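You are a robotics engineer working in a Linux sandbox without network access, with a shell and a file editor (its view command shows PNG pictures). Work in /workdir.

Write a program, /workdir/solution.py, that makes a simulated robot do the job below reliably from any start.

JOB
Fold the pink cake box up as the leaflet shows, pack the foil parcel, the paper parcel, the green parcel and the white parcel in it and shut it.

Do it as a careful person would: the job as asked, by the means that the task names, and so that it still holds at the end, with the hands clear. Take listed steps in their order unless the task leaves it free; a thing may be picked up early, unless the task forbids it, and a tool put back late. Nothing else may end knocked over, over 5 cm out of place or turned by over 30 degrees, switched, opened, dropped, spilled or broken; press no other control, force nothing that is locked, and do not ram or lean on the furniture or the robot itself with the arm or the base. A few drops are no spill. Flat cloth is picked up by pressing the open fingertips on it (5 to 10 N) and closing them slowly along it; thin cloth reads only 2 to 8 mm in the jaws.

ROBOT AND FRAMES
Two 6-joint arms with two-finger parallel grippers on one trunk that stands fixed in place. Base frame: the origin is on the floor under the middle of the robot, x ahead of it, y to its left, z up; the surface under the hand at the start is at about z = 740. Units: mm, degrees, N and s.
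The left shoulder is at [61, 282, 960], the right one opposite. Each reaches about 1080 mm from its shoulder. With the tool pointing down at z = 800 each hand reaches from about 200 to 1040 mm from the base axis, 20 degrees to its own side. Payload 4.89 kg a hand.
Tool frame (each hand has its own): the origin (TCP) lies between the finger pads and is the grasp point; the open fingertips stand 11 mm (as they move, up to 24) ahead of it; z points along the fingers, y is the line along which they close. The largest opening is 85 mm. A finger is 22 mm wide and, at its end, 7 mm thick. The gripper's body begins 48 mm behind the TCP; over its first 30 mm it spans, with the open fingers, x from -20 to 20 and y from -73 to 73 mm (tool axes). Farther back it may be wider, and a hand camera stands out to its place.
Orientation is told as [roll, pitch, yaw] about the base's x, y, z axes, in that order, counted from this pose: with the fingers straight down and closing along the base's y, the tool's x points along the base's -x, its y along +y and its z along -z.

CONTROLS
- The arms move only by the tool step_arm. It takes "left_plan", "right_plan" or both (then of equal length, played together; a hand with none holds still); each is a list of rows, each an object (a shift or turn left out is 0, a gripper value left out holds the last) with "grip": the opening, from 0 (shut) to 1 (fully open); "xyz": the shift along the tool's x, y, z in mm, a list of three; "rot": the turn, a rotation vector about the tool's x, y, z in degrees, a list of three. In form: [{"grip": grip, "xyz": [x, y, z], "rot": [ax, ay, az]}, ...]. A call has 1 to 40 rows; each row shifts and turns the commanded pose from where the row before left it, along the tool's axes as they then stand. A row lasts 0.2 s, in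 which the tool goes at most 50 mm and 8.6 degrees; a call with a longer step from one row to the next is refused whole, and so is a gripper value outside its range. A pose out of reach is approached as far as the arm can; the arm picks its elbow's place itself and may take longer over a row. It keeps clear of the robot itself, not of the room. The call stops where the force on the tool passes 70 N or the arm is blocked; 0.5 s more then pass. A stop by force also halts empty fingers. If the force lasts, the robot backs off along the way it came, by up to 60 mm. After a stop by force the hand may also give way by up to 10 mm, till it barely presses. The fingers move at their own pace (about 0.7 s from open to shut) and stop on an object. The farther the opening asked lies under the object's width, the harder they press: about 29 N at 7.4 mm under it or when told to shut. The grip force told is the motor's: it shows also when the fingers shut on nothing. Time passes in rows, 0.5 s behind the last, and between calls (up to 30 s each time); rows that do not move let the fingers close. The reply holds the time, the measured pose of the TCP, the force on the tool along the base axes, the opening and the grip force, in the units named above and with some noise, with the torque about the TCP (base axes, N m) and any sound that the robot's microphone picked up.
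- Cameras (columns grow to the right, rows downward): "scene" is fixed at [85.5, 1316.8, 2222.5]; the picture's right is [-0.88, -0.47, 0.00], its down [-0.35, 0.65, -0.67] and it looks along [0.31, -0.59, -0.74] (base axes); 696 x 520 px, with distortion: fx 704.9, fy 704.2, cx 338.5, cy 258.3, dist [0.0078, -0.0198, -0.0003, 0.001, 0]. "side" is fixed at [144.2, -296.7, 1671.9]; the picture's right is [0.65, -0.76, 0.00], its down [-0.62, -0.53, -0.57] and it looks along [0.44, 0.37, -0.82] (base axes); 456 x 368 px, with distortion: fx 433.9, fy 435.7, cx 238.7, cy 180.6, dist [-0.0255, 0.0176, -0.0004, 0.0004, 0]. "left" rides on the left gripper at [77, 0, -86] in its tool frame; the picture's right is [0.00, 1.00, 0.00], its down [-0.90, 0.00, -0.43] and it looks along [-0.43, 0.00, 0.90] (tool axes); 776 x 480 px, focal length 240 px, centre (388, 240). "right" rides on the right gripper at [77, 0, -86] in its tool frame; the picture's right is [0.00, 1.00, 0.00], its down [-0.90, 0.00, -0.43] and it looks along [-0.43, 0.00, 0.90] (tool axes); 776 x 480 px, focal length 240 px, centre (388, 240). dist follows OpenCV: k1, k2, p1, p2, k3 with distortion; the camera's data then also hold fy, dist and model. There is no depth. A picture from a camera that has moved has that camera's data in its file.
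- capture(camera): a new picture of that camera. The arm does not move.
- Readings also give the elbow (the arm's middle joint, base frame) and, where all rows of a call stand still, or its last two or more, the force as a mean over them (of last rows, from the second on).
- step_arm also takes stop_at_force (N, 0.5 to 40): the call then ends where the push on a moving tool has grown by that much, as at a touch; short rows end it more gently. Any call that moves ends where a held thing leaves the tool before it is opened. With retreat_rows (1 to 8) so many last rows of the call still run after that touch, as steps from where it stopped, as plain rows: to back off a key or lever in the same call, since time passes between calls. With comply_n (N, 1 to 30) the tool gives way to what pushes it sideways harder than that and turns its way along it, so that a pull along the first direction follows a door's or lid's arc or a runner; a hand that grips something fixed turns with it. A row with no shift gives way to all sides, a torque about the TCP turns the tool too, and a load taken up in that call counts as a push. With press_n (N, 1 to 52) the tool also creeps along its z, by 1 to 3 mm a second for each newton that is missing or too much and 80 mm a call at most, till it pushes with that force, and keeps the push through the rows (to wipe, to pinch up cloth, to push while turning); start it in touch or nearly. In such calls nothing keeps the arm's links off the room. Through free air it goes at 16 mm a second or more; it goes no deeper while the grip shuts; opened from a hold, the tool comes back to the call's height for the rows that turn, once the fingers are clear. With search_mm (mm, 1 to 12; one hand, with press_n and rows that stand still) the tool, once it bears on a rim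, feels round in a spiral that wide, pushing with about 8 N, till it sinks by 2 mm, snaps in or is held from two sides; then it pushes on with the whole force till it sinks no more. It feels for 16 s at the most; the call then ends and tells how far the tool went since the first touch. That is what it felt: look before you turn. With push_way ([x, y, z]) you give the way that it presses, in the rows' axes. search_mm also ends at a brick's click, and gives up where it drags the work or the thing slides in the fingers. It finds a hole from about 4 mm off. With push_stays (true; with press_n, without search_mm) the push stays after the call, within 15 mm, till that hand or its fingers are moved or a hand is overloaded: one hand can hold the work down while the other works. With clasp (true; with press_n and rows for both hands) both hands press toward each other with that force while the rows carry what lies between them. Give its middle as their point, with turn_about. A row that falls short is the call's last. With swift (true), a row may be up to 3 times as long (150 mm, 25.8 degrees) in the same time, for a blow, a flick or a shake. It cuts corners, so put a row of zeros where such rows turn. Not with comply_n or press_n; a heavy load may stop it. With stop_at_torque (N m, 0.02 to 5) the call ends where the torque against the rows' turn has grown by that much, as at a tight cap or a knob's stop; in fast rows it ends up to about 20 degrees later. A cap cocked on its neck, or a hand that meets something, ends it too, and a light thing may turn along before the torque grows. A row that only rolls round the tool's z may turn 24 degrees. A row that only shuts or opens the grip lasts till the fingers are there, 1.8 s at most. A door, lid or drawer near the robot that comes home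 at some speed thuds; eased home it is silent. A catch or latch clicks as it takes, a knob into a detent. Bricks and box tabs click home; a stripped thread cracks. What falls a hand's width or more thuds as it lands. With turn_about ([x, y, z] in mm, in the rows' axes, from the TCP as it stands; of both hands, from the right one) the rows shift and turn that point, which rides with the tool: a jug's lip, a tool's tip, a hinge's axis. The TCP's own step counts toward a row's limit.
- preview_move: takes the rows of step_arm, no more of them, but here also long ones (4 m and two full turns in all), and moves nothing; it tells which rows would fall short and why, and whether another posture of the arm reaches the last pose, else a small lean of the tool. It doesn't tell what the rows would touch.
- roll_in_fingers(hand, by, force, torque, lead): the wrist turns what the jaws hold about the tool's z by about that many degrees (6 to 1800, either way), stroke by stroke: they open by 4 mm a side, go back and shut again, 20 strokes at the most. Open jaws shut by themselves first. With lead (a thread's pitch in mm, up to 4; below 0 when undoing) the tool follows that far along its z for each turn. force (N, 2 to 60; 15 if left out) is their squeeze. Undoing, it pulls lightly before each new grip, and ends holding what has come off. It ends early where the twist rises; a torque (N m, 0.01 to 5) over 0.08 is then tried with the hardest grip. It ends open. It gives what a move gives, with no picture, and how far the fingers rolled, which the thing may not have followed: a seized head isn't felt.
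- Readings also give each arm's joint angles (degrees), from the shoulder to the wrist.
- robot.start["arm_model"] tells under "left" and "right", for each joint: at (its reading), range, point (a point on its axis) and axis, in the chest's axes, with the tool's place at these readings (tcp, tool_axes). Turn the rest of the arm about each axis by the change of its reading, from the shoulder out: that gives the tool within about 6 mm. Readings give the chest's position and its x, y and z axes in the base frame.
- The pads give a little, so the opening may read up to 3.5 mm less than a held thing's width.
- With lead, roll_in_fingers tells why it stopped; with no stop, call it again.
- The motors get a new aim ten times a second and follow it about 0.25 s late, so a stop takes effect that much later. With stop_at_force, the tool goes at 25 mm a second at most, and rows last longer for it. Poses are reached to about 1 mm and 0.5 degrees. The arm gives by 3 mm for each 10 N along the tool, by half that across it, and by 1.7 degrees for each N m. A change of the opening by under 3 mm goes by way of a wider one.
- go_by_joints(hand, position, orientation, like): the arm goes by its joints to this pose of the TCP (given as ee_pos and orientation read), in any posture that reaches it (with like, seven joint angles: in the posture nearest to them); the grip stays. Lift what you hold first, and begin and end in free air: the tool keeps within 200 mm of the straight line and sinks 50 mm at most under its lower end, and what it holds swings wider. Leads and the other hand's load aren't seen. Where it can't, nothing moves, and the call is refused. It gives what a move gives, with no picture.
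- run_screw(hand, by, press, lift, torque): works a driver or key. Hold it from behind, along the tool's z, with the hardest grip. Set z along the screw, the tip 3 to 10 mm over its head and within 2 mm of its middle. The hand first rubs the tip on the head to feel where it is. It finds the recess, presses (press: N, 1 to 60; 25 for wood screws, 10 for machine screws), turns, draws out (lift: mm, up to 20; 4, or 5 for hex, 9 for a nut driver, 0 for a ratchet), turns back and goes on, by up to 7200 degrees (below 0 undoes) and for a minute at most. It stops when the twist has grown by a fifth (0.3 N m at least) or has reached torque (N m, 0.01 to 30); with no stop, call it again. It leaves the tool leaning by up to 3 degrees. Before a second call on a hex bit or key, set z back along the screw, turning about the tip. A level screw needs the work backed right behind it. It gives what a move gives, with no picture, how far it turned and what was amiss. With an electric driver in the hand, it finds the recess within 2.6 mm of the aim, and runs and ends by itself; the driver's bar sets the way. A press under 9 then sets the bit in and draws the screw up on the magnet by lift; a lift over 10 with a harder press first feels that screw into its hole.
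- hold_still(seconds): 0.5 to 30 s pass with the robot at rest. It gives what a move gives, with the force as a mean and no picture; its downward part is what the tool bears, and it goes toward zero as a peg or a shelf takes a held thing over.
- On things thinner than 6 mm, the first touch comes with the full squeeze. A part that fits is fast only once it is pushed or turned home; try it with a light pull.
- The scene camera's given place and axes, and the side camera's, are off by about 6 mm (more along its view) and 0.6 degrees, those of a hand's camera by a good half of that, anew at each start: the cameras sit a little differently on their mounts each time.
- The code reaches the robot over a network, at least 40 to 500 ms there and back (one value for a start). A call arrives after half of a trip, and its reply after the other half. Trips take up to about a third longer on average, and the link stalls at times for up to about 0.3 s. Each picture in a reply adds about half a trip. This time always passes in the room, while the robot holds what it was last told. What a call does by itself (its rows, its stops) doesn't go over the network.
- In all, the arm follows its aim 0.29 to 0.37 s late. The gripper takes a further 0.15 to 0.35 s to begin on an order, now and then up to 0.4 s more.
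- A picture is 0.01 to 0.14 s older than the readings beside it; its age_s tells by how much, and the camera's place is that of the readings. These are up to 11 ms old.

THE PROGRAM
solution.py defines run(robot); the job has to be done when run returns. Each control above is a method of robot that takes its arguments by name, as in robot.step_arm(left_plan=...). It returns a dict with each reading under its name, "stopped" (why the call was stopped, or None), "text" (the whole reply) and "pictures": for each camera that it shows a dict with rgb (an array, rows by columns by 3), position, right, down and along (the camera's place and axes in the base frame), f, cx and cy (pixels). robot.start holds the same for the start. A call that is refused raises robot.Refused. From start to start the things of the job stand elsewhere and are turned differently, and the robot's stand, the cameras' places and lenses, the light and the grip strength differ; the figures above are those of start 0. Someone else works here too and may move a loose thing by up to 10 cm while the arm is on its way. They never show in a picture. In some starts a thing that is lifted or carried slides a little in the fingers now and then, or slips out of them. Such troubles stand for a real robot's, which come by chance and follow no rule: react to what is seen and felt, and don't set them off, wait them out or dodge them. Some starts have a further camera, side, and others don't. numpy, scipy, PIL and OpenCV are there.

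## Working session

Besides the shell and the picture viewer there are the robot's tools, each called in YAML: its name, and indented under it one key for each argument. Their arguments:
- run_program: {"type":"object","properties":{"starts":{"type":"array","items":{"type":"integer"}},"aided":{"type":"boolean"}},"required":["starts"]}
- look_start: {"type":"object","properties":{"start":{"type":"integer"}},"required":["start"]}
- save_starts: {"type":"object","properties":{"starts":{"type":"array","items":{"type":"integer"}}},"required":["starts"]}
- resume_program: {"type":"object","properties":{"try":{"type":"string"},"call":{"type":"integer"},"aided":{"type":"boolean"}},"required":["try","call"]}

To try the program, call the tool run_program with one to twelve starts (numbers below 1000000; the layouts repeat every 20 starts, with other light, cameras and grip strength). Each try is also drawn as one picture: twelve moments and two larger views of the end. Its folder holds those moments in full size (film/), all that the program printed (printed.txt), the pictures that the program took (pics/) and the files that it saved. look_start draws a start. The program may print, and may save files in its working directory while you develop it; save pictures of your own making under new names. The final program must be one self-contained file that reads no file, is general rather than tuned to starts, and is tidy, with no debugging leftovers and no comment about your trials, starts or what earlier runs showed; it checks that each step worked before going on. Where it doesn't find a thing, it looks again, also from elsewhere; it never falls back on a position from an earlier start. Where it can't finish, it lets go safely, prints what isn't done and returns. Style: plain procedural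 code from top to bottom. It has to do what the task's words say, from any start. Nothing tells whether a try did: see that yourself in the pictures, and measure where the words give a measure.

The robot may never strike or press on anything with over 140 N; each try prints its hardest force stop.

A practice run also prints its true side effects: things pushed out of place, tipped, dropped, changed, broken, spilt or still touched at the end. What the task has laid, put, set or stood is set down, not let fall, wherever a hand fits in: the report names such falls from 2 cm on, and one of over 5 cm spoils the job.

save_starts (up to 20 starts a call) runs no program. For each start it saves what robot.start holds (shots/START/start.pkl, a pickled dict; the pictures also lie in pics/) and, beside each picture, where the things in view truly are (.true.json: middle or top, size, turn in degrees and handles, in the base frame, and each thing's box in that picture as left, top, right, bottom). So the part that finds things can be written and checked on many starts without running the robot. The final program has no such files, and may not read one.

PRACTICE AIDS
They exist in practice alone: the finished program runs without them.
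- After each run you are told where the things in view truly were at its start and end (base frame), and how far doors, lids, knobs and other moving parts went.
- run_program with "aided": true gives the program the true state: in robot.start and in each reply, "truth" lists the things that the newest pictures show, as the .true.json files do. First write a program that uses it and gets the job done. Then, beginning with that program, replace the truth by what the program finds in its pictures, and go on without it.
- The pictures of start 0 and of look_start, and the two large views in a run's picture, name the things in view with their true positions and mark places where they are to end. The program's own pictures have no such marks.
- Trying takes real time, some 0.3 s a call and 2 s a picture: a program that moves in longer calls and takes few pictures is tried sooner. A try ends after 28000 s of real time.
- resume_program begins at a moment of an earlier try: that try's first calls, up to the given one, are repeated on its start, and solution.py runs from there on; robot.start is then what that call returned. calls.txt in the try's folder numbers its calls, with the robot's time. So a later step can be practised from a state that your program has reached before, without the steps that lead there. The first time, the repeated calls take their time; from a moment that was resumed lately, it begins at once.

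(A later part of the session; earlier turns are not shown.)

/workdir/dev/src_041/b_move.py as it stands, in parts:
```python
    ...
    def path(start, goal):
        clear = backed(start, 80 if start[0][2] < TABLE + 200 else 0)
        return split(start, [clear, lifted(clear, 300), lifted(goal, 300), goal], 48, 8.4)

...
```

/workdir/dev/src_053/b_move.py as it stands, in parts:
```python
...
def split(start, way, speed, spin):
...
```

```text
truly, at the start (base frame, mm): pink cake box middle [550.0, 264.0, 741.0], turned -74.0 degrees; foil parcel middle [712.0, -103.0, 754.0], turned 132.0 degrees; pink cake box inside top [554.0, 265.0, 742.0], turned -74.0 degrees; paper parcel middle [668.0, -146.0, 754.0], turned 131.0 degrees; green parcel middle [623.0, -189.0, 754.0], turned 130.0 degrees; white parcel middle [578.0, -232.0, 754.0], turned 129.0 degrees; pink cake box right outer wall middle [589.0, 132.0, 741.0], turned to 0.0 degrees (shut 90.0, open 0.0); pink cake box back wall middle [645.0, 291.0, 741.0], turned to -0.0 degrees (shut 90.0, open 0.0); pink cake box right back ear middle [680.0, 163.0, 741.0], turned to 0.0 degrees (shut 90.0, open 0.0); pink cake box right wall top middle [599.0, 99.0, 741.0], turned to 0.0 degrees (shut 90.0, open 0.0); pink cake box front wall middle [457.0, 237.0, 741.0], turned to 0.0 degrees (shut 90.0, open 0.0); pink cake box right front ear middle [495.0, 109.0, 741.0], turned to -0.0 degrees (shut 90.0, open 0.0); pink cake box right inner wall middle [608.0, 66.0, 741.0], turned to 0.0 degrees (shut 90.0, open 0.0); serving tray middle [645.0, -167.0, 745.0], turned 131.0 degrees; pink cake box lid middle [738.0, 319.0, 741.0], turned to 0.0 degrees (shut 90.0, open 0.0); pink cake box right lid wing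 middle [774.0, 202.0, 741.0], turned to 0.0 degrees (shut 90.0, open 0.0)
truly, at the end (base frame, mm): pink cake box middle [467.0, 153.0, 741.0], turned -78.0 degrees; foil parcel middle [454.0, 224.0, 752.0], turned -167.0 degrees; pink cake box inside top [471.0, 153.0, 742.0], turned -78.0 degrees; paper parcel middle [486.0, 79.0, 752.0], turned -169.0 degrees; green parcel middle [465.0, 190.0, 752.0], turned -167.0 degrees; white parcel middle [475.0, 133.0, 752.0], turned -169.0 degrees; pink cake box right wall top middle [488.0, 51.0, 805.0], turned to 81.7 degrees (shut 90.0, open 0.0); pink cake box right front ear middle [450.0, 43.0, 774.0], turned to 89.6 degrees (shut 90.0, open 0.0); pink cake box right lid wing middle [485.0, 56.0, 778.0], turned to 89.1 degrees (shut 90.0, open 0.0); pink cake box right outer wall middle [489.0, 49.0, 773.0], turned to 89.6 degrees (shut 90.0, open 0.0); pink cake box right inner wall middle [488.0, 54.0, 774.0], turned to 97.6 degrees (shut 90.0, open 0.0); serving tray middle [645.0, -167.0, 745.0], turned 131.0 degrees; pink cake box right back ear middle [523.0, 58.0, 771.0], turned to 89.6 degrees (shut 90.0, open 0.0); pink cake box lid middle [467.0, 153.0, 803.0], turned to 90.6 degrees (shut 90.0, open 0.0)
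truly, parts that move: pink cake box right outer wall turns from 90 (shut) to 0 (open) degrees: 0 at the start, -0.4 to 90.4 on the way, 89.6 at the end; pink cake box back wall turns from 90 (shut) to 0 (open) degrees: -0 at the start, -0.1 to 156.4 on the way, 91.2 at the end; pink cake box right back ear turns from 90 (shut) to 0 (open) degrees: 0 at the start, -54.1 to 137.9 on the way, 89.6 at the end; pink cake box right wall top turns from 90 (shut) to 0 (open) degrees: 0 at the start, -0.6 to 88.1 on the way, 81.7 at the end; pink cake box front wall turns from 90 (shut) to 0 (open) degrees: 0 at the start, 0 to 149.2 on the way, 84.8 at the end; pink cake box right front ear turns from 90 (shut) to 0 (open) degrees: -0 at the start, -20.1 to 140.3 on the way, 89.6 at the end; pink cake box right inner wall turns from 90 (shut) to 0 (open) degrees: 0 at the start, 0 to 124.9 on the way, 97.6 at the end; pink cake box lid turns from 90 (shut) to 0 (open) degrees: 0 at the start, -55.4 to 90.6 on the way, 90.6 at the end
The box is folded, packed and shut.

start 107: the program ran to its end; ended at 1431 s after 461 calls; force stops 0; side effects: none; picture: runs/053_start107/film.png
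truly, at the start (base frame, mm): pink cake box middle [567.0, 245.0, 741.0], turned 8.0 degrees; foil parcel middle [554.0, -30.0, 754.0], turned 179.0 degrees; pink cake box inside top [566.0, 249.0, 742.0], turned 8.0 degrees; paper parcel middle [555.0, -92.0, 754.0], turned 178.0 degrees; green parcel middle [556.0, -154.0, 754.0], turned 177.0 degrees; white parcel middle [558.0, -216.0, 754.0], turned 176.0 degrees; serving tray middle [555.0, -123.0, 745.0], turned 178.0 degrees; pink cake box back wall middle [552.0, 342.0, 741.0], turned to -0.0 degrees (shut 90.0, open 0.0); pink cake box right back ear middle [684.0, 360.0, 741.0], turned to 0.0 degrees (shut 90.0, open 0.0); pink cake box lid middle [538.0, 438.0, 741.0], turned to 0.0 degrees (shut 90.0, open 0.0); pink cake box right lid wing middle [659.0, 458.0, 741.0], turned to 0.0 degrees (shut 90.0, open 0.0); pink cake box right outer wall middle [703.0, 265.0, 741.0], turned to 0.0 degrees (shut 90.0, open 0.0); pink cake box right wall top middle [737.0, 270.0, 741.0], turned to 0.0 degrees (shut 90.0, open 0.0); blue dish cloth middle [640.0, -398.0, 759.0], its own corners [[735.0, -459.0, 743.0], [688.0, -367.0, 742.0], [603.0, -307.0, 741.0], [598.0, -508.0, 742.0]], 26% lying open; pink cake box tuck flap middle [525.0, 531.0, 741.0], turned to -0.0 degrees (shut 90.0, open 0.0); pink cake box right inner wall middle [771.0, 275.0, 741.0], turned to 0.0 degrees (shut 90.0, open 0.0)
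truly, at the end (base frame, mm): pink cake box middle [452.0, 150.0, 741.0], turned -79.0 degrees; pink cake box inside top [456.0, 150.0, 742.0], turned -79.0 degrees; green parcel middle [451.0, 187.0, 752.0], turned -167.0 degrees; white parcel middle [460.0, 130.0, 752.0], turned -167.0 degrees; pink cake box right wall top middle [473.0, 48.0, 805.0], turned to 84.7 degrees (shut 90.0, open 0.0); serving tray middle [555.0, -123.0, 745.0], turned 178.0 degrees; pink cake box right front ear middle [434.0, 40.0, 774.0], turned to 89.6 degrees (shut 90.0, open 0.0); pink cake box right lid wing middle [470.0, 53.0, 778.0], turned to 89.1 degrees (shut 90.0, open 0.0); pink cake box right outer wall middle [473.0, 46.0, 773.0], turned to 89.6 degrees (shut 90.0, open 0.0); pink cake box right inner wall middle [472.0, 51.0, 774.0], turned to 94.6 degrees (shut 90.0, open 0.0); red tea towel middle [408.0, -402.0, 758.0], its own corners [[400.0, -503.0, 741.0], [349.0, -390.0, 743.0], [368.0, -303.0, 745.0], [514.0, -394.0, 741.0]], 21% lying open; pink cake box right back ear middle [507.0, 55.0, 771.0], turned to 89.6 degrees (shut 90.0, open 0.0); pink cake box lid middle [452.0, 150.0, 803.0], turned to 90.6 degrees (shut 90.0, open 0.0); cake box leaflet middle [795.0, 615.0, 873.0], turned -74.0 degrees
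truly, parts that move: pink cake box back wall turns from 90 (shut) to 0 (open) degrees: -0 at the start, -0.1 to 156.6 on the way, 91.2 at the end; pink cake box right back ear turns from 90 (shut) to 0 (open) degrees: 0 at the start, -54.7 to 138.8 on the way, 89.6 at the end; pink cake box lid turns from 90 (shut) to 0 (open) degrees: 0 at the start, -54.7 to 90.6 on the way, 90.6 at the end; pink cake box right lid wing turns from 90 (shut) to 0 (open) degrees: 0 at the start, 0 to 146.7 on the way, 89.1 at the end; pink cake box right outer wall turns from 90 (shut) to 0 (open) degrees: 0 at the start, -0.3 to 90.4 on the way, 89.6 at the end; pink cake box right wall top turns from 90 (shut) to 0 (open) degrees: 0 at the start, -0.6 to 90.6 on the way, 84.7 at the end; pink cake box tuck flap turns from 90 (shut) to 0 (open) degrees: -0 at the start, -11.5 to 117.4 on the way, 88.9 at the end; pink cake box right inner wall turns from 90 (shut) to 0 (open) degrees: 0 at the start, 0 to 125.4 on the way, 94.6 at the end
The box is folded, packed and shut.

start 108: the program ran to its end; ended at 1388 s after 467 calls; force stops 0; side effects: none; picture: runs/053_start108/film.png
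truly, at the start (base frame, mm): pink cake box middle [494.0, 174.0, 741.0], turned -88.0 degrees; foil parcel middle [523.0, -333.0, 754.0], turned -21.0 degrees; pink cake box inside top [498.0, 174.0, 742.0], turned -88.0 degrees; paper parcel middle [543.0, -274.0, 754.0], turned -22.0 degrees; green parcel middle [564.0, -215.0, 754.0], turned -23.0 degrees; white parcel middle [584.0, -157.0, 754.0], turned -24.0 degrees; pink cake box back wall middle [592.0, 177.0, 741.0], turned to -0.0 degrees (shut 90.0, open 0.0); serving tray middle [554.0, -245.0, 745.0], turned -22.0 degrees; pink cake box lid middle [689.0, 181.0, 741.0], turned to 0.0 degrees (shut 90.0, open 0.0); pink cake box left back ear middle [586.0, 310.0, 741.0], turned to 0.0 degrees (shut 90.0, open 0.0); pink cake box left lid wing middle [687.0, 303.0, 741.0], turned to 0.0 degrees (shut 90.0, open 0.0); pink cake box right back ear middle [595.0, 44.0, 741.0], turned to 0.0 degrees (shut 90.0, open 0.0); pink cake box left outer wall middle [489.0, 312.0, 741.0], turned to 0.0 degrees (shut 90.0, open 0.0); pink cake box right lid wing middle [696.0, 59.0, 741.0], turned to 0.0 degrees (shut 90.0, open 0.0); blue dish cloth middle [640.0, -548.0, 759.0], its own corners [[735.0, -609.0, 743.0], [688.0, -517.0, 742.0], [603.0, -457.0, 741.0], [598.0, -658.0, 742.0]], 26% lying open; pink cake box tuck flap middle [783.0, 184.0, 741.0], turned to -0.0 degrees (shut 90.0, open 0.0)
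truly, at the end (base frame, mm): pink cake box middle [450.0, 157.0, 741.0], turned -79.0 degrees; foil parcel middle [435.0, 230.0, 752.0], turned 12.0 degrees; pink cake box inside top [453.0, 157.0, 742.0], turned -79.0 degrees; paper parcel middle [469.0, 88.0, 752.0], turned 12.0 degrees; green parcel middle [443.0, 195.0, 752.0], turned 12.0 degrees; white parcel middle [457.0, 139.0, 752.0], turned 11.0 degrees; pink cake box right wall top middle [470.0, 55.0, 805.0], turned to 82.4 degrees (shut 90.0, open 0.0); serving tray middle [554.0, -245.0, 745.0], turned -22.0 degrees; pink cake box right front ear middle [431.0, 47.0, 774.0], turned to 89.6 degrees (shut 90.0, open 0.0); pink cake box right outer wall middle [470.0, 53.0, 773.0], turned to 89.6 degrees (shut 90.0, open 0.0); pink cake box right lid wing middle [467.0, 61.0, 778.0], turned to 89.8 degrees (shut 90.0, open 0.0); pink cake box right inner wall middle [469.0, 58.0, 774.0], turned to 96.9 degrees (shut 90.0, open 0.0); pink cake box right back ear middle [505.0, 62.0, 771.0], turned to 89.6 degrees (shut 90.0, open 0.0); pink cake box lid middle [449.0, 156.0, 803.0], turned to 90.6 degrees (shut 90.0, open 0.0)
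truly, parts that move: pink cake box back wall turns from 90 (shut) to 0 (open) degrees: -0 at the start, -0.1 to 156 on the way, 91.2 at the end; pink cake box lid turns from 90 (shut) to 0 (open) degrees: 0 at the start, -53.8 to 90.6 on the way, 90.6 at the end; pink cake box left back ear turns from 90 (shut) to 0 (open) degrees: 0 at the start, -28.4 to 138.2 on the way, 89.6 at the end; pink cake box left lid wing turns from 90 (shut) to 0 (open) degrees: 0 at the start, 0 to 151 on the way, 89.5 at the end; pink cake box right back ear turns from 90 (shut) to 0 (open) degrees: 0 at the start, -52.6 to 137.1 on the way, 89.6 at the end; pink cake box left outer wall turns from 90 (shut) to 0 (open) degrees: 0 at the start, -0.3 to 90.4 on the way, 89.5 at the end; pink cake box right lid wing turns from 90 (shut) to 0 (open) degrees: 0 at the start, 0 to 150.7 on the way, 89.8 at the end; pink cake box tuck flap turns from 90 (shut) to 0 (open) degrees: -0 at the start, -22.7 to 114.4 on the way, 88.9 at the end
The box is folded, packed and shut.

start 109: the program ran to its end; ended at 1512 s after 473 calls; force stops 0; side effects: none; picture: runs/053_start109/film.png
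truly, at the start (base frame, mm): pink cake box middle [479.0, 164.0, 741.0], turned -120.0 degrees; foil parcel middle [494.0, -163.0, 754.0], turned -95.0 degrees; pink cake box inside top [482.0, 162.0, 742.0], turned -120.0 degrees; paper parcel middle [556.0, -167.0, 754.0], turned -96.0 degrees; green parcel middle [618.0, -170.0, 754.0], turned -97.0 degrees; white parcel middle [680.0, -174.0, 754.0], turned -98.0 degrees; serving tray middle [587.0, -169.0, 745.0], turned -96.0 degrees; pink cake box back wall middle [564.0, 116.0, 741.0], turned to -0.0 degrees (shut 90.0, open 0.0); pink cake box left back ear middle [628.0, 232.0, 741.0], turned to 0.0 degrees (shut 90.0, open 0.0); pink cake box lid middle [648.0, 68.0, 741.0], turned to 0.0 degrees (shut 90.0, open 0.0); pink cake box left lid wing middle [710.0, 173.0, 741.0], turned to 0.0 degrees (shut 90.0, open 0.0); pink cake box left outer wall middle [547.0, 284.0, 741.0], turned to 0.0 degrees (shut 90.0, open 0.0); pink cake box left wall top middle [564.0, 314.0, 741.0], turned to 0.0 degrees (shut 90.0, open 0.0); pink cake box right back ear middle [497.0, 1.0, 741.0], turned to 0.0 degrees (shut 90.0, open 0.0); pink cake box tuck flap middle [730.0, 22.0, 741.0], turned to -0.0 degrees (shut 90.0, open 0.0); pink cake box left inner wall middle [581.0, 343.0, 741.0], turned to 0.0 degrees (shut 90.0, open 0.0)
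truly, at the end (base frame, mm): pink cake box middle [457.0, 152.0, 741.0], turned -78.0 degrees; foil parcel middle [445.0, 224.0, 752.0], turned -167.0 degrees; paper parcel middle [479.0, 80.0, 752.0], turned -170.0 degrees; green parcel middle [456.0, 189.0, 752.0], turned -166.0 degrees; white parcel middle [462.0, 131.0, 752.0], turned -168.0 degrees; pink cake box right wall top middle [479.0, 50.0, 805.0], turned to 81.9 degrees (shut 90.0, open 0.0); serving tray middle [587.0, -169.0, 745.0], turned -96.0 degrees; pink cake box right front ear middle [440.0, 42.0, 774.0], turned to 89.6 degrees (shut 90.0, open 0.0); pink cake box right lid wing middle [476.0, 56.0, 778.0], turned to 89.1 degrees (shut 90.0, open 0.0); pink cake box right outer wall middle [479.0, 48.0, 773.0], turned to 89.6 degrees (shut 90.0, open 0.0); pink cake box right inner wall middle [478.0, 53.0, 774.0], turned to 97.4 degrees (shut 90.0, open 0.0); pink cake box right back ear middle [514.0, 58.0, 771.0], turned to 89.6 degrees (shut 90.0, open 0.0); pink cake box lid middle [457.0, 152.0, 803.0], turned to 90.6 degrees (shut 90.0, open 0.0)
truly, parts that move: pink cake box back wall turns from 90 (shut) to 0 (open) degrees: -0 at the start, -0.1 to 157.1 on the way, 91.2 at the end; pink cake box left back ear turns from 90 (shut) to 0 (open) degrees: 0 at the start, -31.1 to 139.3 on the way, 89.6 at the end; pink cake box lid turns from 90 (shut) to 0 (open) degrees: 0 at the start, -55.2 to 90.6 on the way, 90.6 at the end; pink cake box left lid wing turns from 90 (shut) to 0 (open) degrees: 0 at the start, 0 to 148.6 on the way, 89.1 at the end; pink cake box left outer wall turns from 90 (shut) to 0 (open) degrees: 0 at the start, -0.1 to 90.4 on the way, 89.5 at the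 end; pink cake box left wall top turns from 90 (shut) to 0 (open) degrees: 0 at the start, -0.6 to 91.2 on the way, 87.4 at the end; pink cake box right back ear turns from 90 (shut) to 0 (open) degrees: 0 at the start, -56.8 to 137.1 on the way, 89.6 at the end; pink cake box tuck flap turns from 90 (shut) to 0 (open) degrees: -0 at the start, -16.5 to 114.4 on the way, 88.9 at the end
The box is folded, packed and shut.

start 110: the program ran to its end; ended at 1636 s after 483 calls; force stops 0; side effects: none; picture: runs/053_start110/film.png
truly, at the start (base frame, mm): pink cake box middle [551.0, 243.0, 741.0], turned 35.0 degrees; foil parcel middle [584.0, -204.0, 754.0], turned -6.0 degrees; pink cake box inside top [549.0, 247.0, 742.0], turned 35.0 degrees; paper parcel middle [589.0, -143.0, 754.0], turned -7.0 degrees; green parcel middle [593.0, -81.0, 754.0], turned -8.0 degrees; white parcel middle [598.0, -19.0, 754.0], turned -9.0 degrees; pink cake box back wall middle [495.0, 324.0, 741.0], turned to -0.0 degrees (shut 90.0, open 0.0); pink cake box lid middle [440.0, 404.0, 741.0], turned to 0.0 degrees (shut 90.0, open 0.0); pink cake box right back ear middle [605.0, 399.0, 741.0], turned to 0.0 degrees (shut 90.0, open 0.0); pink cake box left back ear middle [387.0, 247.0, 741.0], turned to 0.0 degrees (shut 90.0, open 0.0); pink cake box right outer wall middle [664.0, 322.0, 741.0], turned to 0.0 degrees (shut 90.0, open 0.0); pink cake box left outer wall middle [438.0, 165.0, 741.0], turned to 0.0 degrees (shut 90.0, open 0.0); pink cake box front wall middle [607.0, 163.0, 741.0], turned to 0.0 degrees (shut 90.0, open 0.0); serving tray middle [591.0, -112.0, 745.0], turned -7.0 degrees; pink cake box right lid wing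 middle [539.0, 475.0, 741.0], turned to 0.0 degrees (shut 90.0, open 0.0); pink cake box left lid wing middle [338.0, 336.0, 741.0], turned to 0.0 degrees (shut 90.0, open 0.0)
truly, at the end (base frame, mm): pink cake box middle [454.0, 155.0, 741.0], turned -78.0 degrees; pink cake box inside top [458.0, 156.0, 742.0], turned -78.0 degrees; white parcel middle [463.0, 137.0, 752.0], turned 12.0 degrees; pink cake box right wall top middle [475.0, 54.0, 805.0], turned to 84.1 degrees (shut 90.0, open 0.0); serving tray middle [591.0, -112.0, 745.0], turned -7.0 degrees; pink cake box right front ear middle [437.0, 46.0, 774.0], turned to 89.6 degrees (shut 90.0, open 0.0); pink cake box right outer wall middle [476.0, 51.0, 773.0], turned to 89.6 degrees (shut 90.0, open 0.0); pink cake box right lid wing middle [472.0, 60.0, 778.0], turned to 90.1 degrees (shut 90.0, open 0.0); pink cake box right inner wall middle [475.0, 57.0, 774.0], turned to 95.2 degrees (shut 90.0, open 0.0); red tea towel middle [408.0, -402.0, 758.0], its own corners [[400.0, -503.0, 741.0], [349.0, -390.0, 743.0], [368.0, -303.0, 745.0], [514.0, -394.0, 741.0]], 21% lying open; pink cake box right back ear middle [510.0, 61.0, 771.0], turned to 89.6 degrees (shut 90.0, open 0.0); cake box leaflet middle [783.0, 690.0, 873.0], turned -87.0 degrees; pink cake box lid middle [454.0, 155.0, 803.0], turned to 90.6 degrees (shut 90.0, open 0.0)
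truly, parts that move: pink cake box back wall turns from 90 (shut) to 0 (open) degrees: -0 at the start, -0.1 to 158 on the way, 91.2 at the end; pink cake box lid turns from 90 (shut) to 0 (open) degrees: 0 at the start, -56.2 to 90.6 on the way, 90.6 at the end; pink cake box right back ear turns from 90 (shut) to 0 (open) degrees: 0 at the start, -60.1 to 139 on the way, 89.6 at the end; pink cake box left back ear turns from 90 (shut) to 0 (open) degrees: 0 at the start, -33.2 to 138.9 on the way, 89.6 at the end; pink cake box right outer wall turns from 90 (shut) to 0 (open) degrees: 0 at the start, -0.8 to 90.4 on the way, 89.6 at the end; pink cake box left outer wall turns from 90 (shut) to 0 (open) degrees: 0 at the start, -0.1 to 90.4 on the way, 89.6 at the end; pink cake box front wall turns from 90 (shut) to 0 (open) degrees: 0 at the start, 0 to 148.7 on the way, 84.7 at the end; pink cake box right lid wing turns from 90 (shut) to 0 (open) degrees: 0 at the start, 0 to 151.1 on the way, 90.1 at the end
While trying to raise the right wall: the finger lost the edge
The box is folded, packed and shut.

start 111: the program ran to its end; ended at 1561 s after 503 calls; force stops 0; side effects: none; picture: runs/053_start111/film.png
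truly, at the start (base frame, mm): pink cake box middle [482.0, 299.0, 741.0], turned -103.0 degrees; foil parcel middle [565.0, -64.0, 754.0], turned 171.0 degrees; pink cake box inside top [486.0, 298.0, 742.0], turned -103.0 degrees; paper parcel middle [557.0, -126.0, 754.0], turned 170.0 degrees; green parcel middle [549.0, -187.0, 754.0], turned 169.0 degrees; white parcel middle [541.0, -249.0, 754.0], turned 168.0 degrees; pink cake box back wall middle [578.0, 277.0, 741.0], turned to -0.0 degrees (shut 90.0, open 0.0); pink cake box left back ear middle [605.0, 408.0, 741.0], turned to 0.0 degrees (shut 90.0, open 0.0); pink cake box lid middle [672.0, 256.0, 741.0], turned to 0.0 degrees (shut 90.0, open 0.0); serving tray middle [552.0, -156.0, 745.0], turned 170.0 degrees; pink cake box left outer wall middle [512.0, 433.0, 741.0], turned to 0.0 degrees (shut 90.0, open 0.0); pink cake box right back ear middle [547.0, 148.0, 741.0], turned to 0.0 degrees (shut 90.0, open 0.0); pink cake box left lid wing middle [701.0, 375.0, 741.0], turned to 0.0 degrees (shut 90.0, open 0.0); pink cake box left wall top middle [519.0, 467.0, 741.0], turned to 0.0 degrees (shut 90.0, open 0.0); pink cake box front wall middle [386.0, 320.0, 741.0], turned to 0.0 degrees (shut 90.0, open 0.0); pink cake box right outer wall middle [452.0, 164.0, 741.0], turned to 0.0 degrees (shut 90.0, open 0.0)
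truly, at the end (base frame, mm): pink cake box middle [457.0, 150.0, 741.0], turned -78.0 degrees; foil parcel middle [441.0, 219.0, 752.0], turned -167.0 degrees; pink cake box inside top [460.0, 151.0, 742.0], turned -78.0 degrees; paper parcel middle [475.0, 73.0, 752.0], turned -169.0 degrees; green parcel middle [450.0, 185.0, 752.0], turned -167.0 degrees; white parcel middle [464.0, 129.0, 752.0], turned -168.0 degrees; pink cake box right wall top middle [478.0, 48.0, 805.0], turned to 85.7 degrees (shut 90.0, open 0.0); serving tray middle [552.0, -156.0, 745.0], turned 170.0 degrees; pink cake box right front ear middle [440.0, 40.0, 774.0], turned to 89.6 degrees (shut 90.0, open 0.0); pink cake box right lid wing middle [475.0, 54.0, 778.0], turned to 89.1 degrees (shut 90.0, open 0.0); pink cake box right outer wall middle [478.0, 46.0, 773.0], turned to 89.6 degrees (shut 90.0, open 0.0); pink cake box right inner wall middle [477.0, 51.0, 774.0], turned to 93.7 degrees (shut 90.0, open 0.0); pink cake box right back ear middle [513.0, 56.0, 771.0], turned to 89.6 degrees (shut 90.0, open 0.0); red tea towel middle [458.0, -452.0, 758.0], its own corners [[450.0, -553.0, 741.0], [399.0, -440.0, 743.0], [418.0, -353.0, 745.0], [564.0, -444.0, 741.0]], 21% lying open; pink cake box lid middle [456.0, 150.0, 803.0], turned to 90.6 degrees (shut 90.0, open 0.0)
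truly, parts that move: pink cake box back wall turns from 90 (shut) to 0 (open) degrees: -0 at the start, -0.1 to 156.5 on the way, 91.2 at the end; pink cake box left back ear turns from 90 (shut) to 0 (open) degrees: 0 at the start, -29.7 to 139.2 on the way, 89.6 at the end; pink cake box lid turns from 90 (shut) to 0 (open) degrees: 0 at the start, -54.7 to 90.6 on the way, 90.6 at the end; pink cake box left outer wall turns from 90 (shut) to 0 (open) degrees: 0 at the start, -0.1 to 90.7 on the way, 89.6 at the end; pink cake box right back ear turns from 90 (shut) to 0 (open) degrees: 0 at the start, -54.6 to 137.7 on the way, 89.6 at the end; pink cake box left lid wing turns from 90 (shut) to 0 (open) degrees: 0 at the start, 0 to 151.3 on the way, 90.3 at the end; pink cake box left wall top turns from 90 (shut) to 0 (open) degrees: 0 at the start, -0.7 to 91.6 on the way, 88 at the end; pink cake box front wall turns from 90 (shut) to 0 (open) degrees: 0 at the start, 0 to 148.8 on the way, 84.9 at the end
While trying to pack the white parcel: the right hand was stopped: stopped in row 4 (right hand): the held thing left the tool; the commanded pose is now the measured one
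The box is folded, packed and shut.
```

View /workdir/runs/053_start110/film.png

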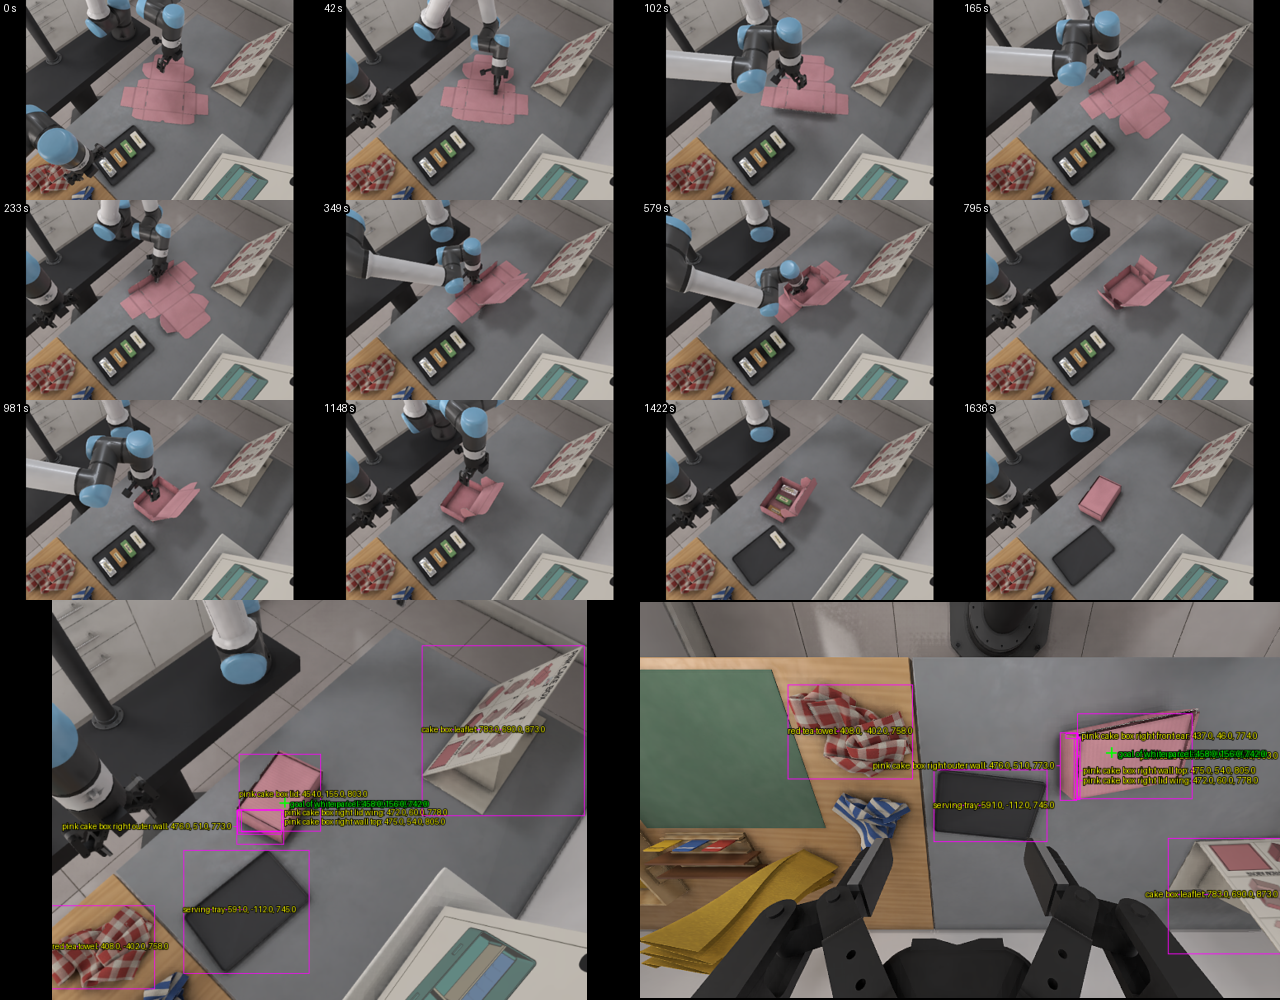

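```bash
cd /workdir; ls runs/053_start110 runs/053_start110/film; ls runs/053_start110/pics | grep png | tail -8; ls runs/053_start107/pics | grep png | tail -8
```

```text
runs/053_start110:
calls.txt
film
film.png
pics
printed.txt
solution.py

runs/053_start110/film:
00_0s.png
01_42s.png
02_102s.png
03_165s.png
04_233s.png
05_349s.png
06_579s.png
07_795s.png
08_981s.png
09_1148s.png
10_1422s.png
11_1636s.png
488_right.png
490_right.png
494_right.png
503_left.png
505_right.png
508_right.png
539_left.png
541_right.png
462_right.png
464_right.png
468_right.png
477_left.png
479_right.png
482_right.png
514_left.png
516_right.png
```

```bash
cd /workdir; cat > dev/sheet.py <<'E'
import sys,glob,os
from PIL import Image, ImageDraw
runs=sorted(glob.glob(f'runs/{sys.argv[1]}_start*'))
W,H=260,200
im=Image.new('RGB',(W*6,H*((len(runs)+1)//2)))
for i,r in enumerate(runs):
    p=sorted(glob.glob(r+'/pics/*.png'),key=lambda f:int(os.path.basename(f).split('_')[0]))
    lefts=[k for k,f in enumerate(p) if 'left' in f]
    a=Image.open(p[lefts[-1]-1]).convert('RGB').crop((270,30,510,215)).resize((W,H))
    b=Image.open(p[lefts[-1]]).convert('RGB').crop((270,20,510,205)).resize((W,H))
    c=Image.open(sorted(glob.glob(r+'/film/*'))[-1]).convert('RGB').crop((100,120,520,443)).resize((W,H))
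    for k,x in enumerate((a,b,c)): im.paste(x,((i%2*3+k)*W,i//2*H))
    ImageDraw.Draw(im).text((i%2*3*W+3,i//2*H+3),r.split('start')[1],fill='yellow')
im.save('/tmp/sheet.png')
E
python3 dev/sheet.py 053
```

```text
(no output)
```

View /tmp/sheet.png

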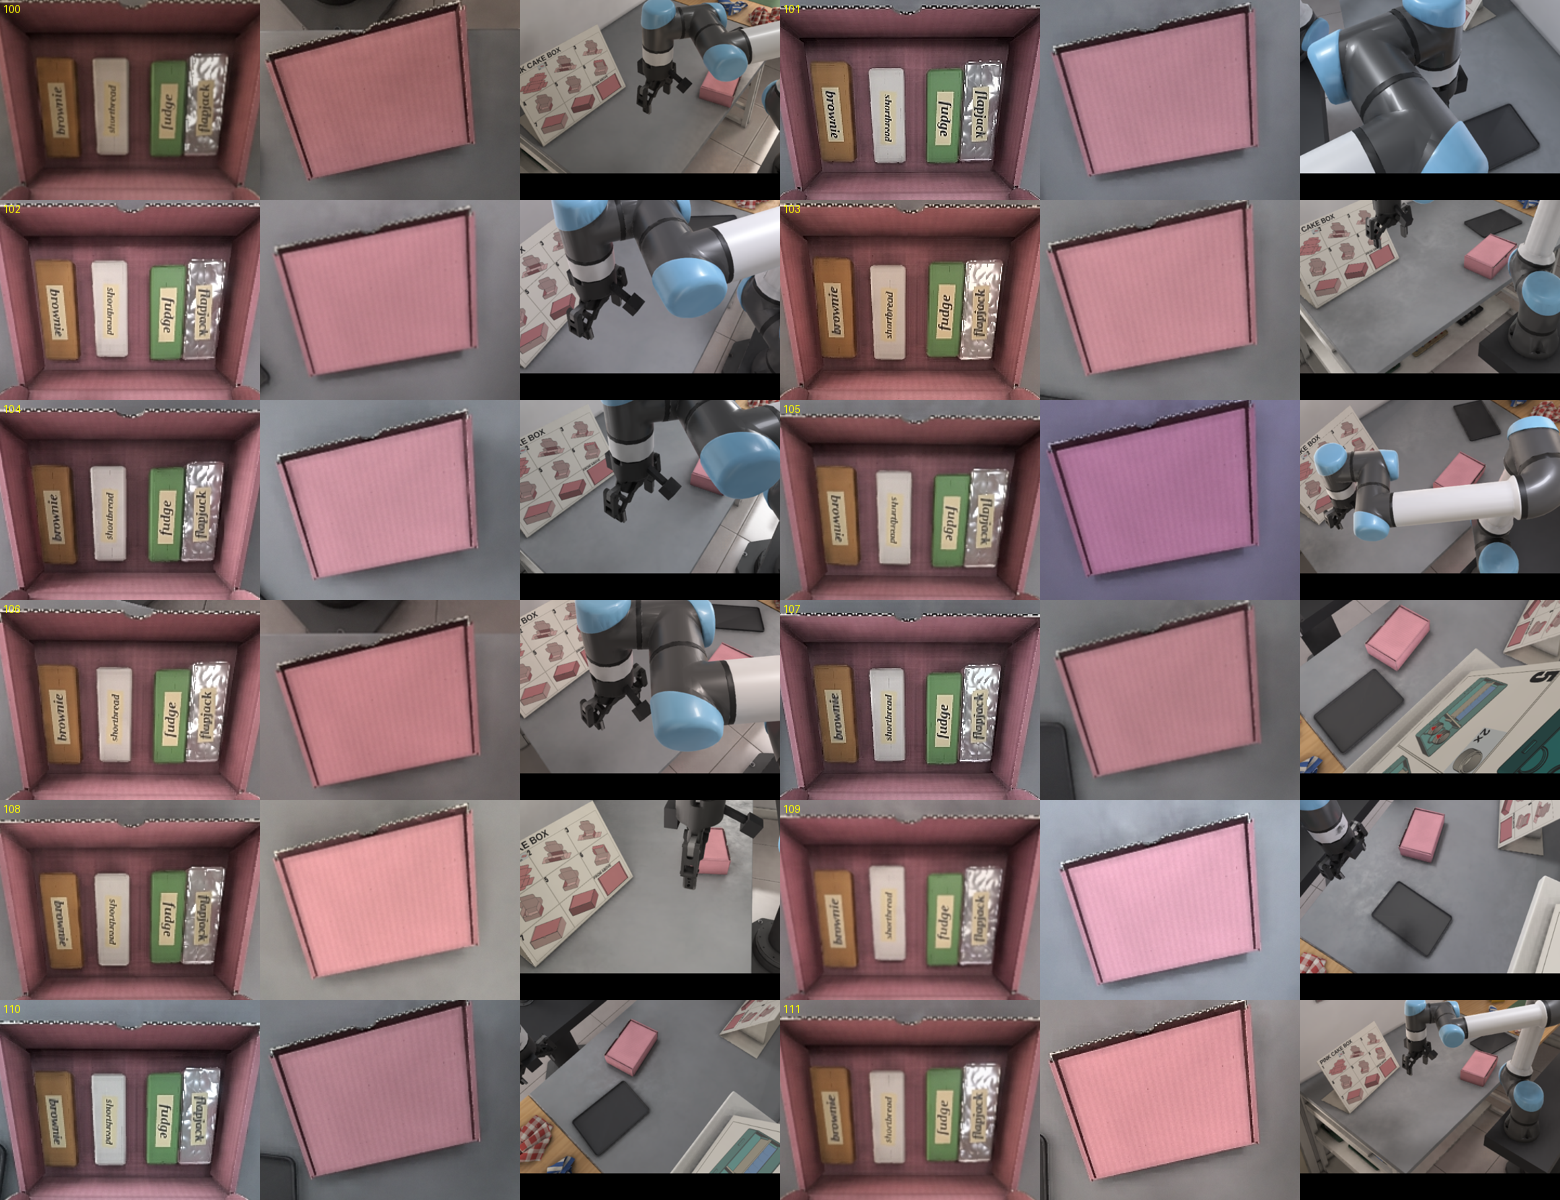

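run_program:
  starts: [112,113,114,115,116,117,118,119,233,337,454,568]
  aided: false

```text
start 112: the program ran to its end; ended at 1552 s after 460 calls; force stops 0; side effects: none; picture: runs/054_start112/film.png
truly, at the start (base frame, mm): pink cake box middle [512.0, 260.0, 741.0], turned -121.0 degrees; foil parcel middle [760.0, -189.0, 754.0], turned 54.0 degrees; pink cake box inside top [515.0, 258.0, 742.0], turned -121.0 degrees; paper parcel middle [708.0, -154.0, 754.0], turned 53.0 degrees; green parcel middle [657.0, -120.0, 754.0], turned 52.0 degrees; white parcel middle [606.0, -85.0, 754.0], turned 51.0 degrees; serving tray middle [683.0, -137.0, 745.0], turned 53.0 degrees; pink cake box back wall middle [596.0, 210.0, 741.0], turned to -0.0 degrees (shut 90.0, open 0.0); pink cake box left back ear middle [662.0, 326.0, 741.0], turned to 0.0 degrees (shut 90.0, open 0.0); pink cake box left outer wall middle [582.0, 379.0, 741.0], turned to 0.0 degrees (shut 90.0, open 0.0); pink cake box lid middle [679.0, 161.0, 741.0], turned to 0.0 degrees (shut 90.0, open 0.0); pink cake box left lid wing middle [743.0, 265.0, 741.0], turned to 0.0 degrees (shut 90.0, open 0.0); pink cake box right lid wing middle [619.0, 55.0, 741.0], turned to 0.0 degrees (shut 90.0, open 0.0); pink cake box left wall top middle [599.0, 409.0, 741.0], turned to 0.0 degrees (shut 90.0, open 0.0); pink cake box left inner wall middle [617.0, 438.0, 741.0], turned to 0.0 degrees (shut 90.0, open 0.0); pink cake box front wall middle [428.0, 310.0, 741.0], turned to 0.0 degrees (shut 90.0, open 0.0)
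truly, at the end (base frame, mm): pink cake box middle [457.0, 156.0, 741.0], turned -79.0 degrees; pink cake box inside top [461.0, 157.0, 742.0], turned -79.0 degrees; green parcel middle [454.0, 194.0, 752.0], turned 14.0 degrees; white parcel middle [466.0, 139.0, 752.0], turned 12.0 degrees; pink cake box right wall top middle [477.0, 54.0, 805.0], turned to 82.0 degrees (shut 90.0, open 0.0); pink cake box right front ear middle [438.0, 47.0, 774.0], turned to 89.6 degrees (shut 90.0, open 0.0); pink cake box right lid wing middle [474.0, 60.0, 778.0], turned to 89.1 degrees (shut 90.0, open 0.0); pink cake box right outer wall middle [477.0, 52.0, 773.0], turned to 89.6 degrees (shut 90.0, open 0.0); pink cake box right inner wall middle [476.0, 57.0, 774.0], turned to 97.3 degrees (shut 90.0, open 0.0); pink cake box right back ear middle [512.0, 61.0, 771.0], turned to 89.6 degrees (shut 90.0, open 0.0); serving tray middle [683.0, -137.0, 745.0], turned 53.0 degrees; red tea towel middle [458.0, -452.0, 758.0], its own corners [[450.0, -553.0, 741.0], [399.0, -439.0, 743.0], [418.0, -353.0, 745.0], [564.0, -444.0, 741.0]], 21% lying open; pink cake box lid middle [457.0, 156.0, 803.0], turned to 90.6 degrees (shut 90.0, open 0.0)
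truly, parts that move: pink cake box back wall turns from 90 (shut) to 0 (open) degrees: -0 at the start, -0.1 to 155.6 on the way, 91.2 at the end; pink cake box left back ear turns from 90 (shut) to 0 (open) degrees: 0 at the start, -27.5 to 138.2 on the way, 89.6 at the end; pink cake box left outer wall turns from 90 (shut) to 0 (open) degrees: 0 at the start, -0.1 to 90.4 on the way, 89.5 at the end; pink cake box lid turns from 90 (shut) to 0 (open) degrees: 0 at the start, -53.6 to 90.6 on the way, 90.6 at the end; pink cake box left lid wing turns from 90 (shut) to 0 (open) degrees: 0 at the start, 0 to 145.9 on the way, 89.1 at the end; pink cake box right lid wing turns from 90 (shut) to 0 (open) degrees: 0 at the start, 0 to 146.7 on the way, 89.1 at the end; pink cake box left wall top turns from 90 (shut) to 0 (open) degrees: 0 at the start, -0.6 to 90.6 on the way, 86.2 at the end; pink cake box left inner wall turns from 90 (shut) to 0 (open) degrees: 0 at the start, 0 to 130.4 on the way, 93 at the end
The box is folded, packed and shut.

start 113: the program ran to its end; ended at 1605 s after 485 calls; force stops 0; side effects: none; picture: runs/054_start113/film.png
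truly, at the start (base frame, mm): pink cake box middle [422.0, 107.0, 741.0], turned -124.0 degrees; foil parcel middle [492.0, -184.0, 756.0], turned -96.0 degrees; pink cake box inside top [426.0, 105.0, 742.0], turned -124.0 degrees; paper parcel middle [554.0, -188.0, 756.0], turned -97.0 degrees; green parcel middle [616.0, -193.0, 755.0], turned -98.0 degrees; white parcel middle [678.0, -197.0, 755.0], turned -99.0 degrees; blue dish cloth middle [590.0, -547.0, 759.0], its own corners [[685.0, -608.0, 743.0], [638.0, -516.0, 742.0], [553.0, -456.0, 741.0], [549.0, -658.0, 742.0]], 26% lying open; pink cake box left inner wall middle [538.0, 278.0, 741.0], turned to 0.0 degrees (shut 90.0, open 0.0); pink cake box left back ear middle [577.0, 163.0, 741.0], turned to -0.0 degrees (shut 90.0, open 0.0); pink cake box left wall top middle [519.0, 250.0, 741.0], turned to 0.0 degrees (shut 90.0, open 0.0); pink cake box left lid wing middle [654.0, 97.0, 741.0], turned to -0.0 degrees (shut 90.0, open 0.0); serving tray middle [585.0, -191.0, 747.0], turned -97.0 degrees; pink cake box left outer wall middle [500.0, 221.0, 741.0], turned to -0.0 degrees (shut 90.0, open 0.0); cake box leaflet middle [800.0, 512.0, 873.0], turned -86.0 degrees; pink cake box left front ear middle [417.0, 272.0, 741.0], turned to -0.0 degrees (shut 90.0, open 0.0); red tea towel middle [358.0, -552.0, 758.0], its own corners [[350.0, -653.0, 741.0], [299.0, -539.0, 743.0], [318.0, -453.0, 745.0], [464.0, -544.0, 741.0]], 21% lying open
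truly, at the end (base frame, mm): pink cake box middle [453.0, 152.0, 741.0], turned -79.0 degrees; foil parcel middle [442.0, 225.0, 752.0], turned -168.0 degrees; pink cake box inside top [457.0, 153.0, 742.0], turned -79.0 degrees; paper parcel middle [471.0, 78.0, 752.0], turned -170.0 degrees; green parcel middle [448.0, 190.0, 752.0], turned -168.0 degrees; white parcel middle [463.0, 133.0, 752.0], turned -169.0 degrees; pink cake box right wall top middle [473.0, 50.0, 805.0], turned to 81.6 degrees (shut 90.0, open 0.0); serving tray middle [585.0, -191.0, 745.0], turned -97.0 degrees; pink cake box right front ear middle [434.0, 43.0, 774.0], turned to 89.6 degrees (shut 90.0, open 0.0); pink cake box right lid wing middle [470.0, 55.0, 778.0], turned to 89.1 degrees (shut 90.0, open 0.0); pink cake box right outer wall middle [473.0, 48.0, 773.0], turned to 89.6 degrees (shut 90.0, open 0.0); pink cake box right inner wall middle [472.0, 53.0, 774.0], turned to 97.7 degrees (shut 90.0, open 0.0); pink cake box right back ear middle [508.0, 57.0, 771.0], turned to 89.6 degrees (shut 90.0, open 0.0); pink cake box lid middle [453.0, 152.0, 803.0], turned to 90.6 degrees (shut 90.0, open 0.0)
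truly, parts that move: pink cake box left inner wall turns from 90 (shut) to 0 (open) degrees: 0 at the start, 0 to 130.6 on the way, 95.2 at the end; pink cake box left back ear turns from 90 (shut) to 0 (open) degrees: -0 at the start, -30.9 to 140.7 on the way, 89.6 at the end; pink cake box left wall top turns from 90 (shut) to 0 (open) degrees: 0 at the start, -0.6 to 88.6 on the way, 84.2 at the end; pink cake box left lid wing turns from 90 (shut) to 0 (open) degrees: -0 at the start, -0 to 150.4 on the way, 89.7 at the end; pink cake box left outer wall turns from 90 (shut) to 0 (open) degrees: -0 at the start, -0.2 to 90.4 on the way, 89.6 at the end; pink cake box left front ear turns from 90 (shut) to 0 (open) degrees: -0 at the start, -19.1 to 142.9 on the way, 89.6 at the end; pink cake box back wall turns from 90 (shut) to 0 (open) degrees: 0 at the start, -0.1 to 157 on the way, 91.2 at the end; pink cake box lid turns from 90 (shut) to 0 (open) degrees: -0.1 at the start, -55 to 90.6 on the way, 90.6 at the end
The box is folded, packed and shut.

start 114: the program ran to its end; ended at 1624 s after 503 calls; force stops 0; side effects: none; picture: runs/054_start114/film.png
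truly, at the start (base frame, mm): pink cake box middle [470.0, 261.0, 741.0], turned -108.0 degrees; foil parcel middle [627.0, -141.0, 754.0], turned 112.0 degrees; pink cake box inside top [474.0, 260.0, 742.0], turned -108.0 degrees; paper parcel middle [570.0, -166.0, 754.0], turned 111.0 degrees; green parcel middle [513.0, -191.0, 754.0], turned 110.0 degrees; white parcel middle [456.0, -216.0, 754.0], turned 109.0 degrees; pink cake box back wall middle [563.0, 231.0, 741.0], turned to -0.0 degrees (shut 90.0, open 0.0); pink cake box left back ear middle [603.0, 358.0, 741.0], turned to 0.0 degrees (shut 90.0, open 0.0); pink cake box lid middle [655.0, 201.0, 741.0], turned to 0.0 degrees (shut 90.0, open 0.0); pink cake box left lid wing middle [695.0, 316.0, 741.0], turned to 0.0 degrees (shut 90.0, open 0.0); pink cake box left outer wall middle [513.0, 393.0, 741.0], turned to 0.0 degrees (shut 90.0, open 0.0); blue dish cloth middle [590.0, -447.0, 759.0], its own corners [[685.0, -508.0, 743.0], [638.0, -416.0, 742.0], [553.0, -356.0, 741.0], [549.0, -558.0, 742.0]], 26% lying open; pink cake box left wall top middle [523.0, 425.0, 741.0], turned to 0.0 degrees (shut 90.0, open 0.0); pink cake box right back ear middle [520.0, 105.0, 741.0], turned to 0.0 degrees (shut 90.0, open 0.0); pink cake box tuck flap middle [744.0, 172.0, 741.0], turned to -0.0 degrees (shut 90.0, open 0.0); pink cake box right lid wing middle [619.0, 84.0, 741.0], turned to 0.0 degrees (shut 90.0, open 0.0)
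truly, at the end (base frame, mm): pink cake box middle [499.0, 152.0, 741.0], turned -78.0 degrees; foil parcel middle [484.0, 224.0, 752.0], turned 13.0 degrees; paper parcel middle [513.0, 79.0, 752.0], turned 11.0 degrees; green parcel middle [493.0, 189.0, 752.0], turned 12.0 degrees; white parcel middle [505.0, 133.0, 752.0], turned 12.0 degrees; serving tray middle [541.0, -178.0, 745.0], turned 111.0 degrees; pink cake box right wall top middle [520.0, 50.0, 805.0], turned to 84.7 degrees (shut 90.0, open 0.0); cake box leaflet middle [732.0, 653.0, 873.0], turned -76.0 degrees; pink cake box right front ear middle [482.0, 42.0, 774.0], turned to 89.6 degrees (shut 90.0, open 0.0); pink cake box right lid wing middle [517.0, 56.0, 778.0], turned to 89.1 degrees (shut 90.0, open 0.0); pink cake box right outer wall middle [520.0, 48.0, 773.0], turned to 89.6 degrees (shut 90.0, open 0.0); pink cake box right inner wall middle [519.0, 53.0, 774.0], turned to 94.7 degrees (shut 90.0, open 0.0); red tea towel middle [358.0, -452.0, 758.0], its own corners [[350.0, -553.0, 741.0], [299.0, -439.0, 743.0], [318.0, -353.0, 745.0], [464.0, -444.0, 741.0]], 21% lying open; pink cake box lid middle [499.0, 152.0, 803.0], turned to 90.6 degrees (shut 90.0, open 0.0)
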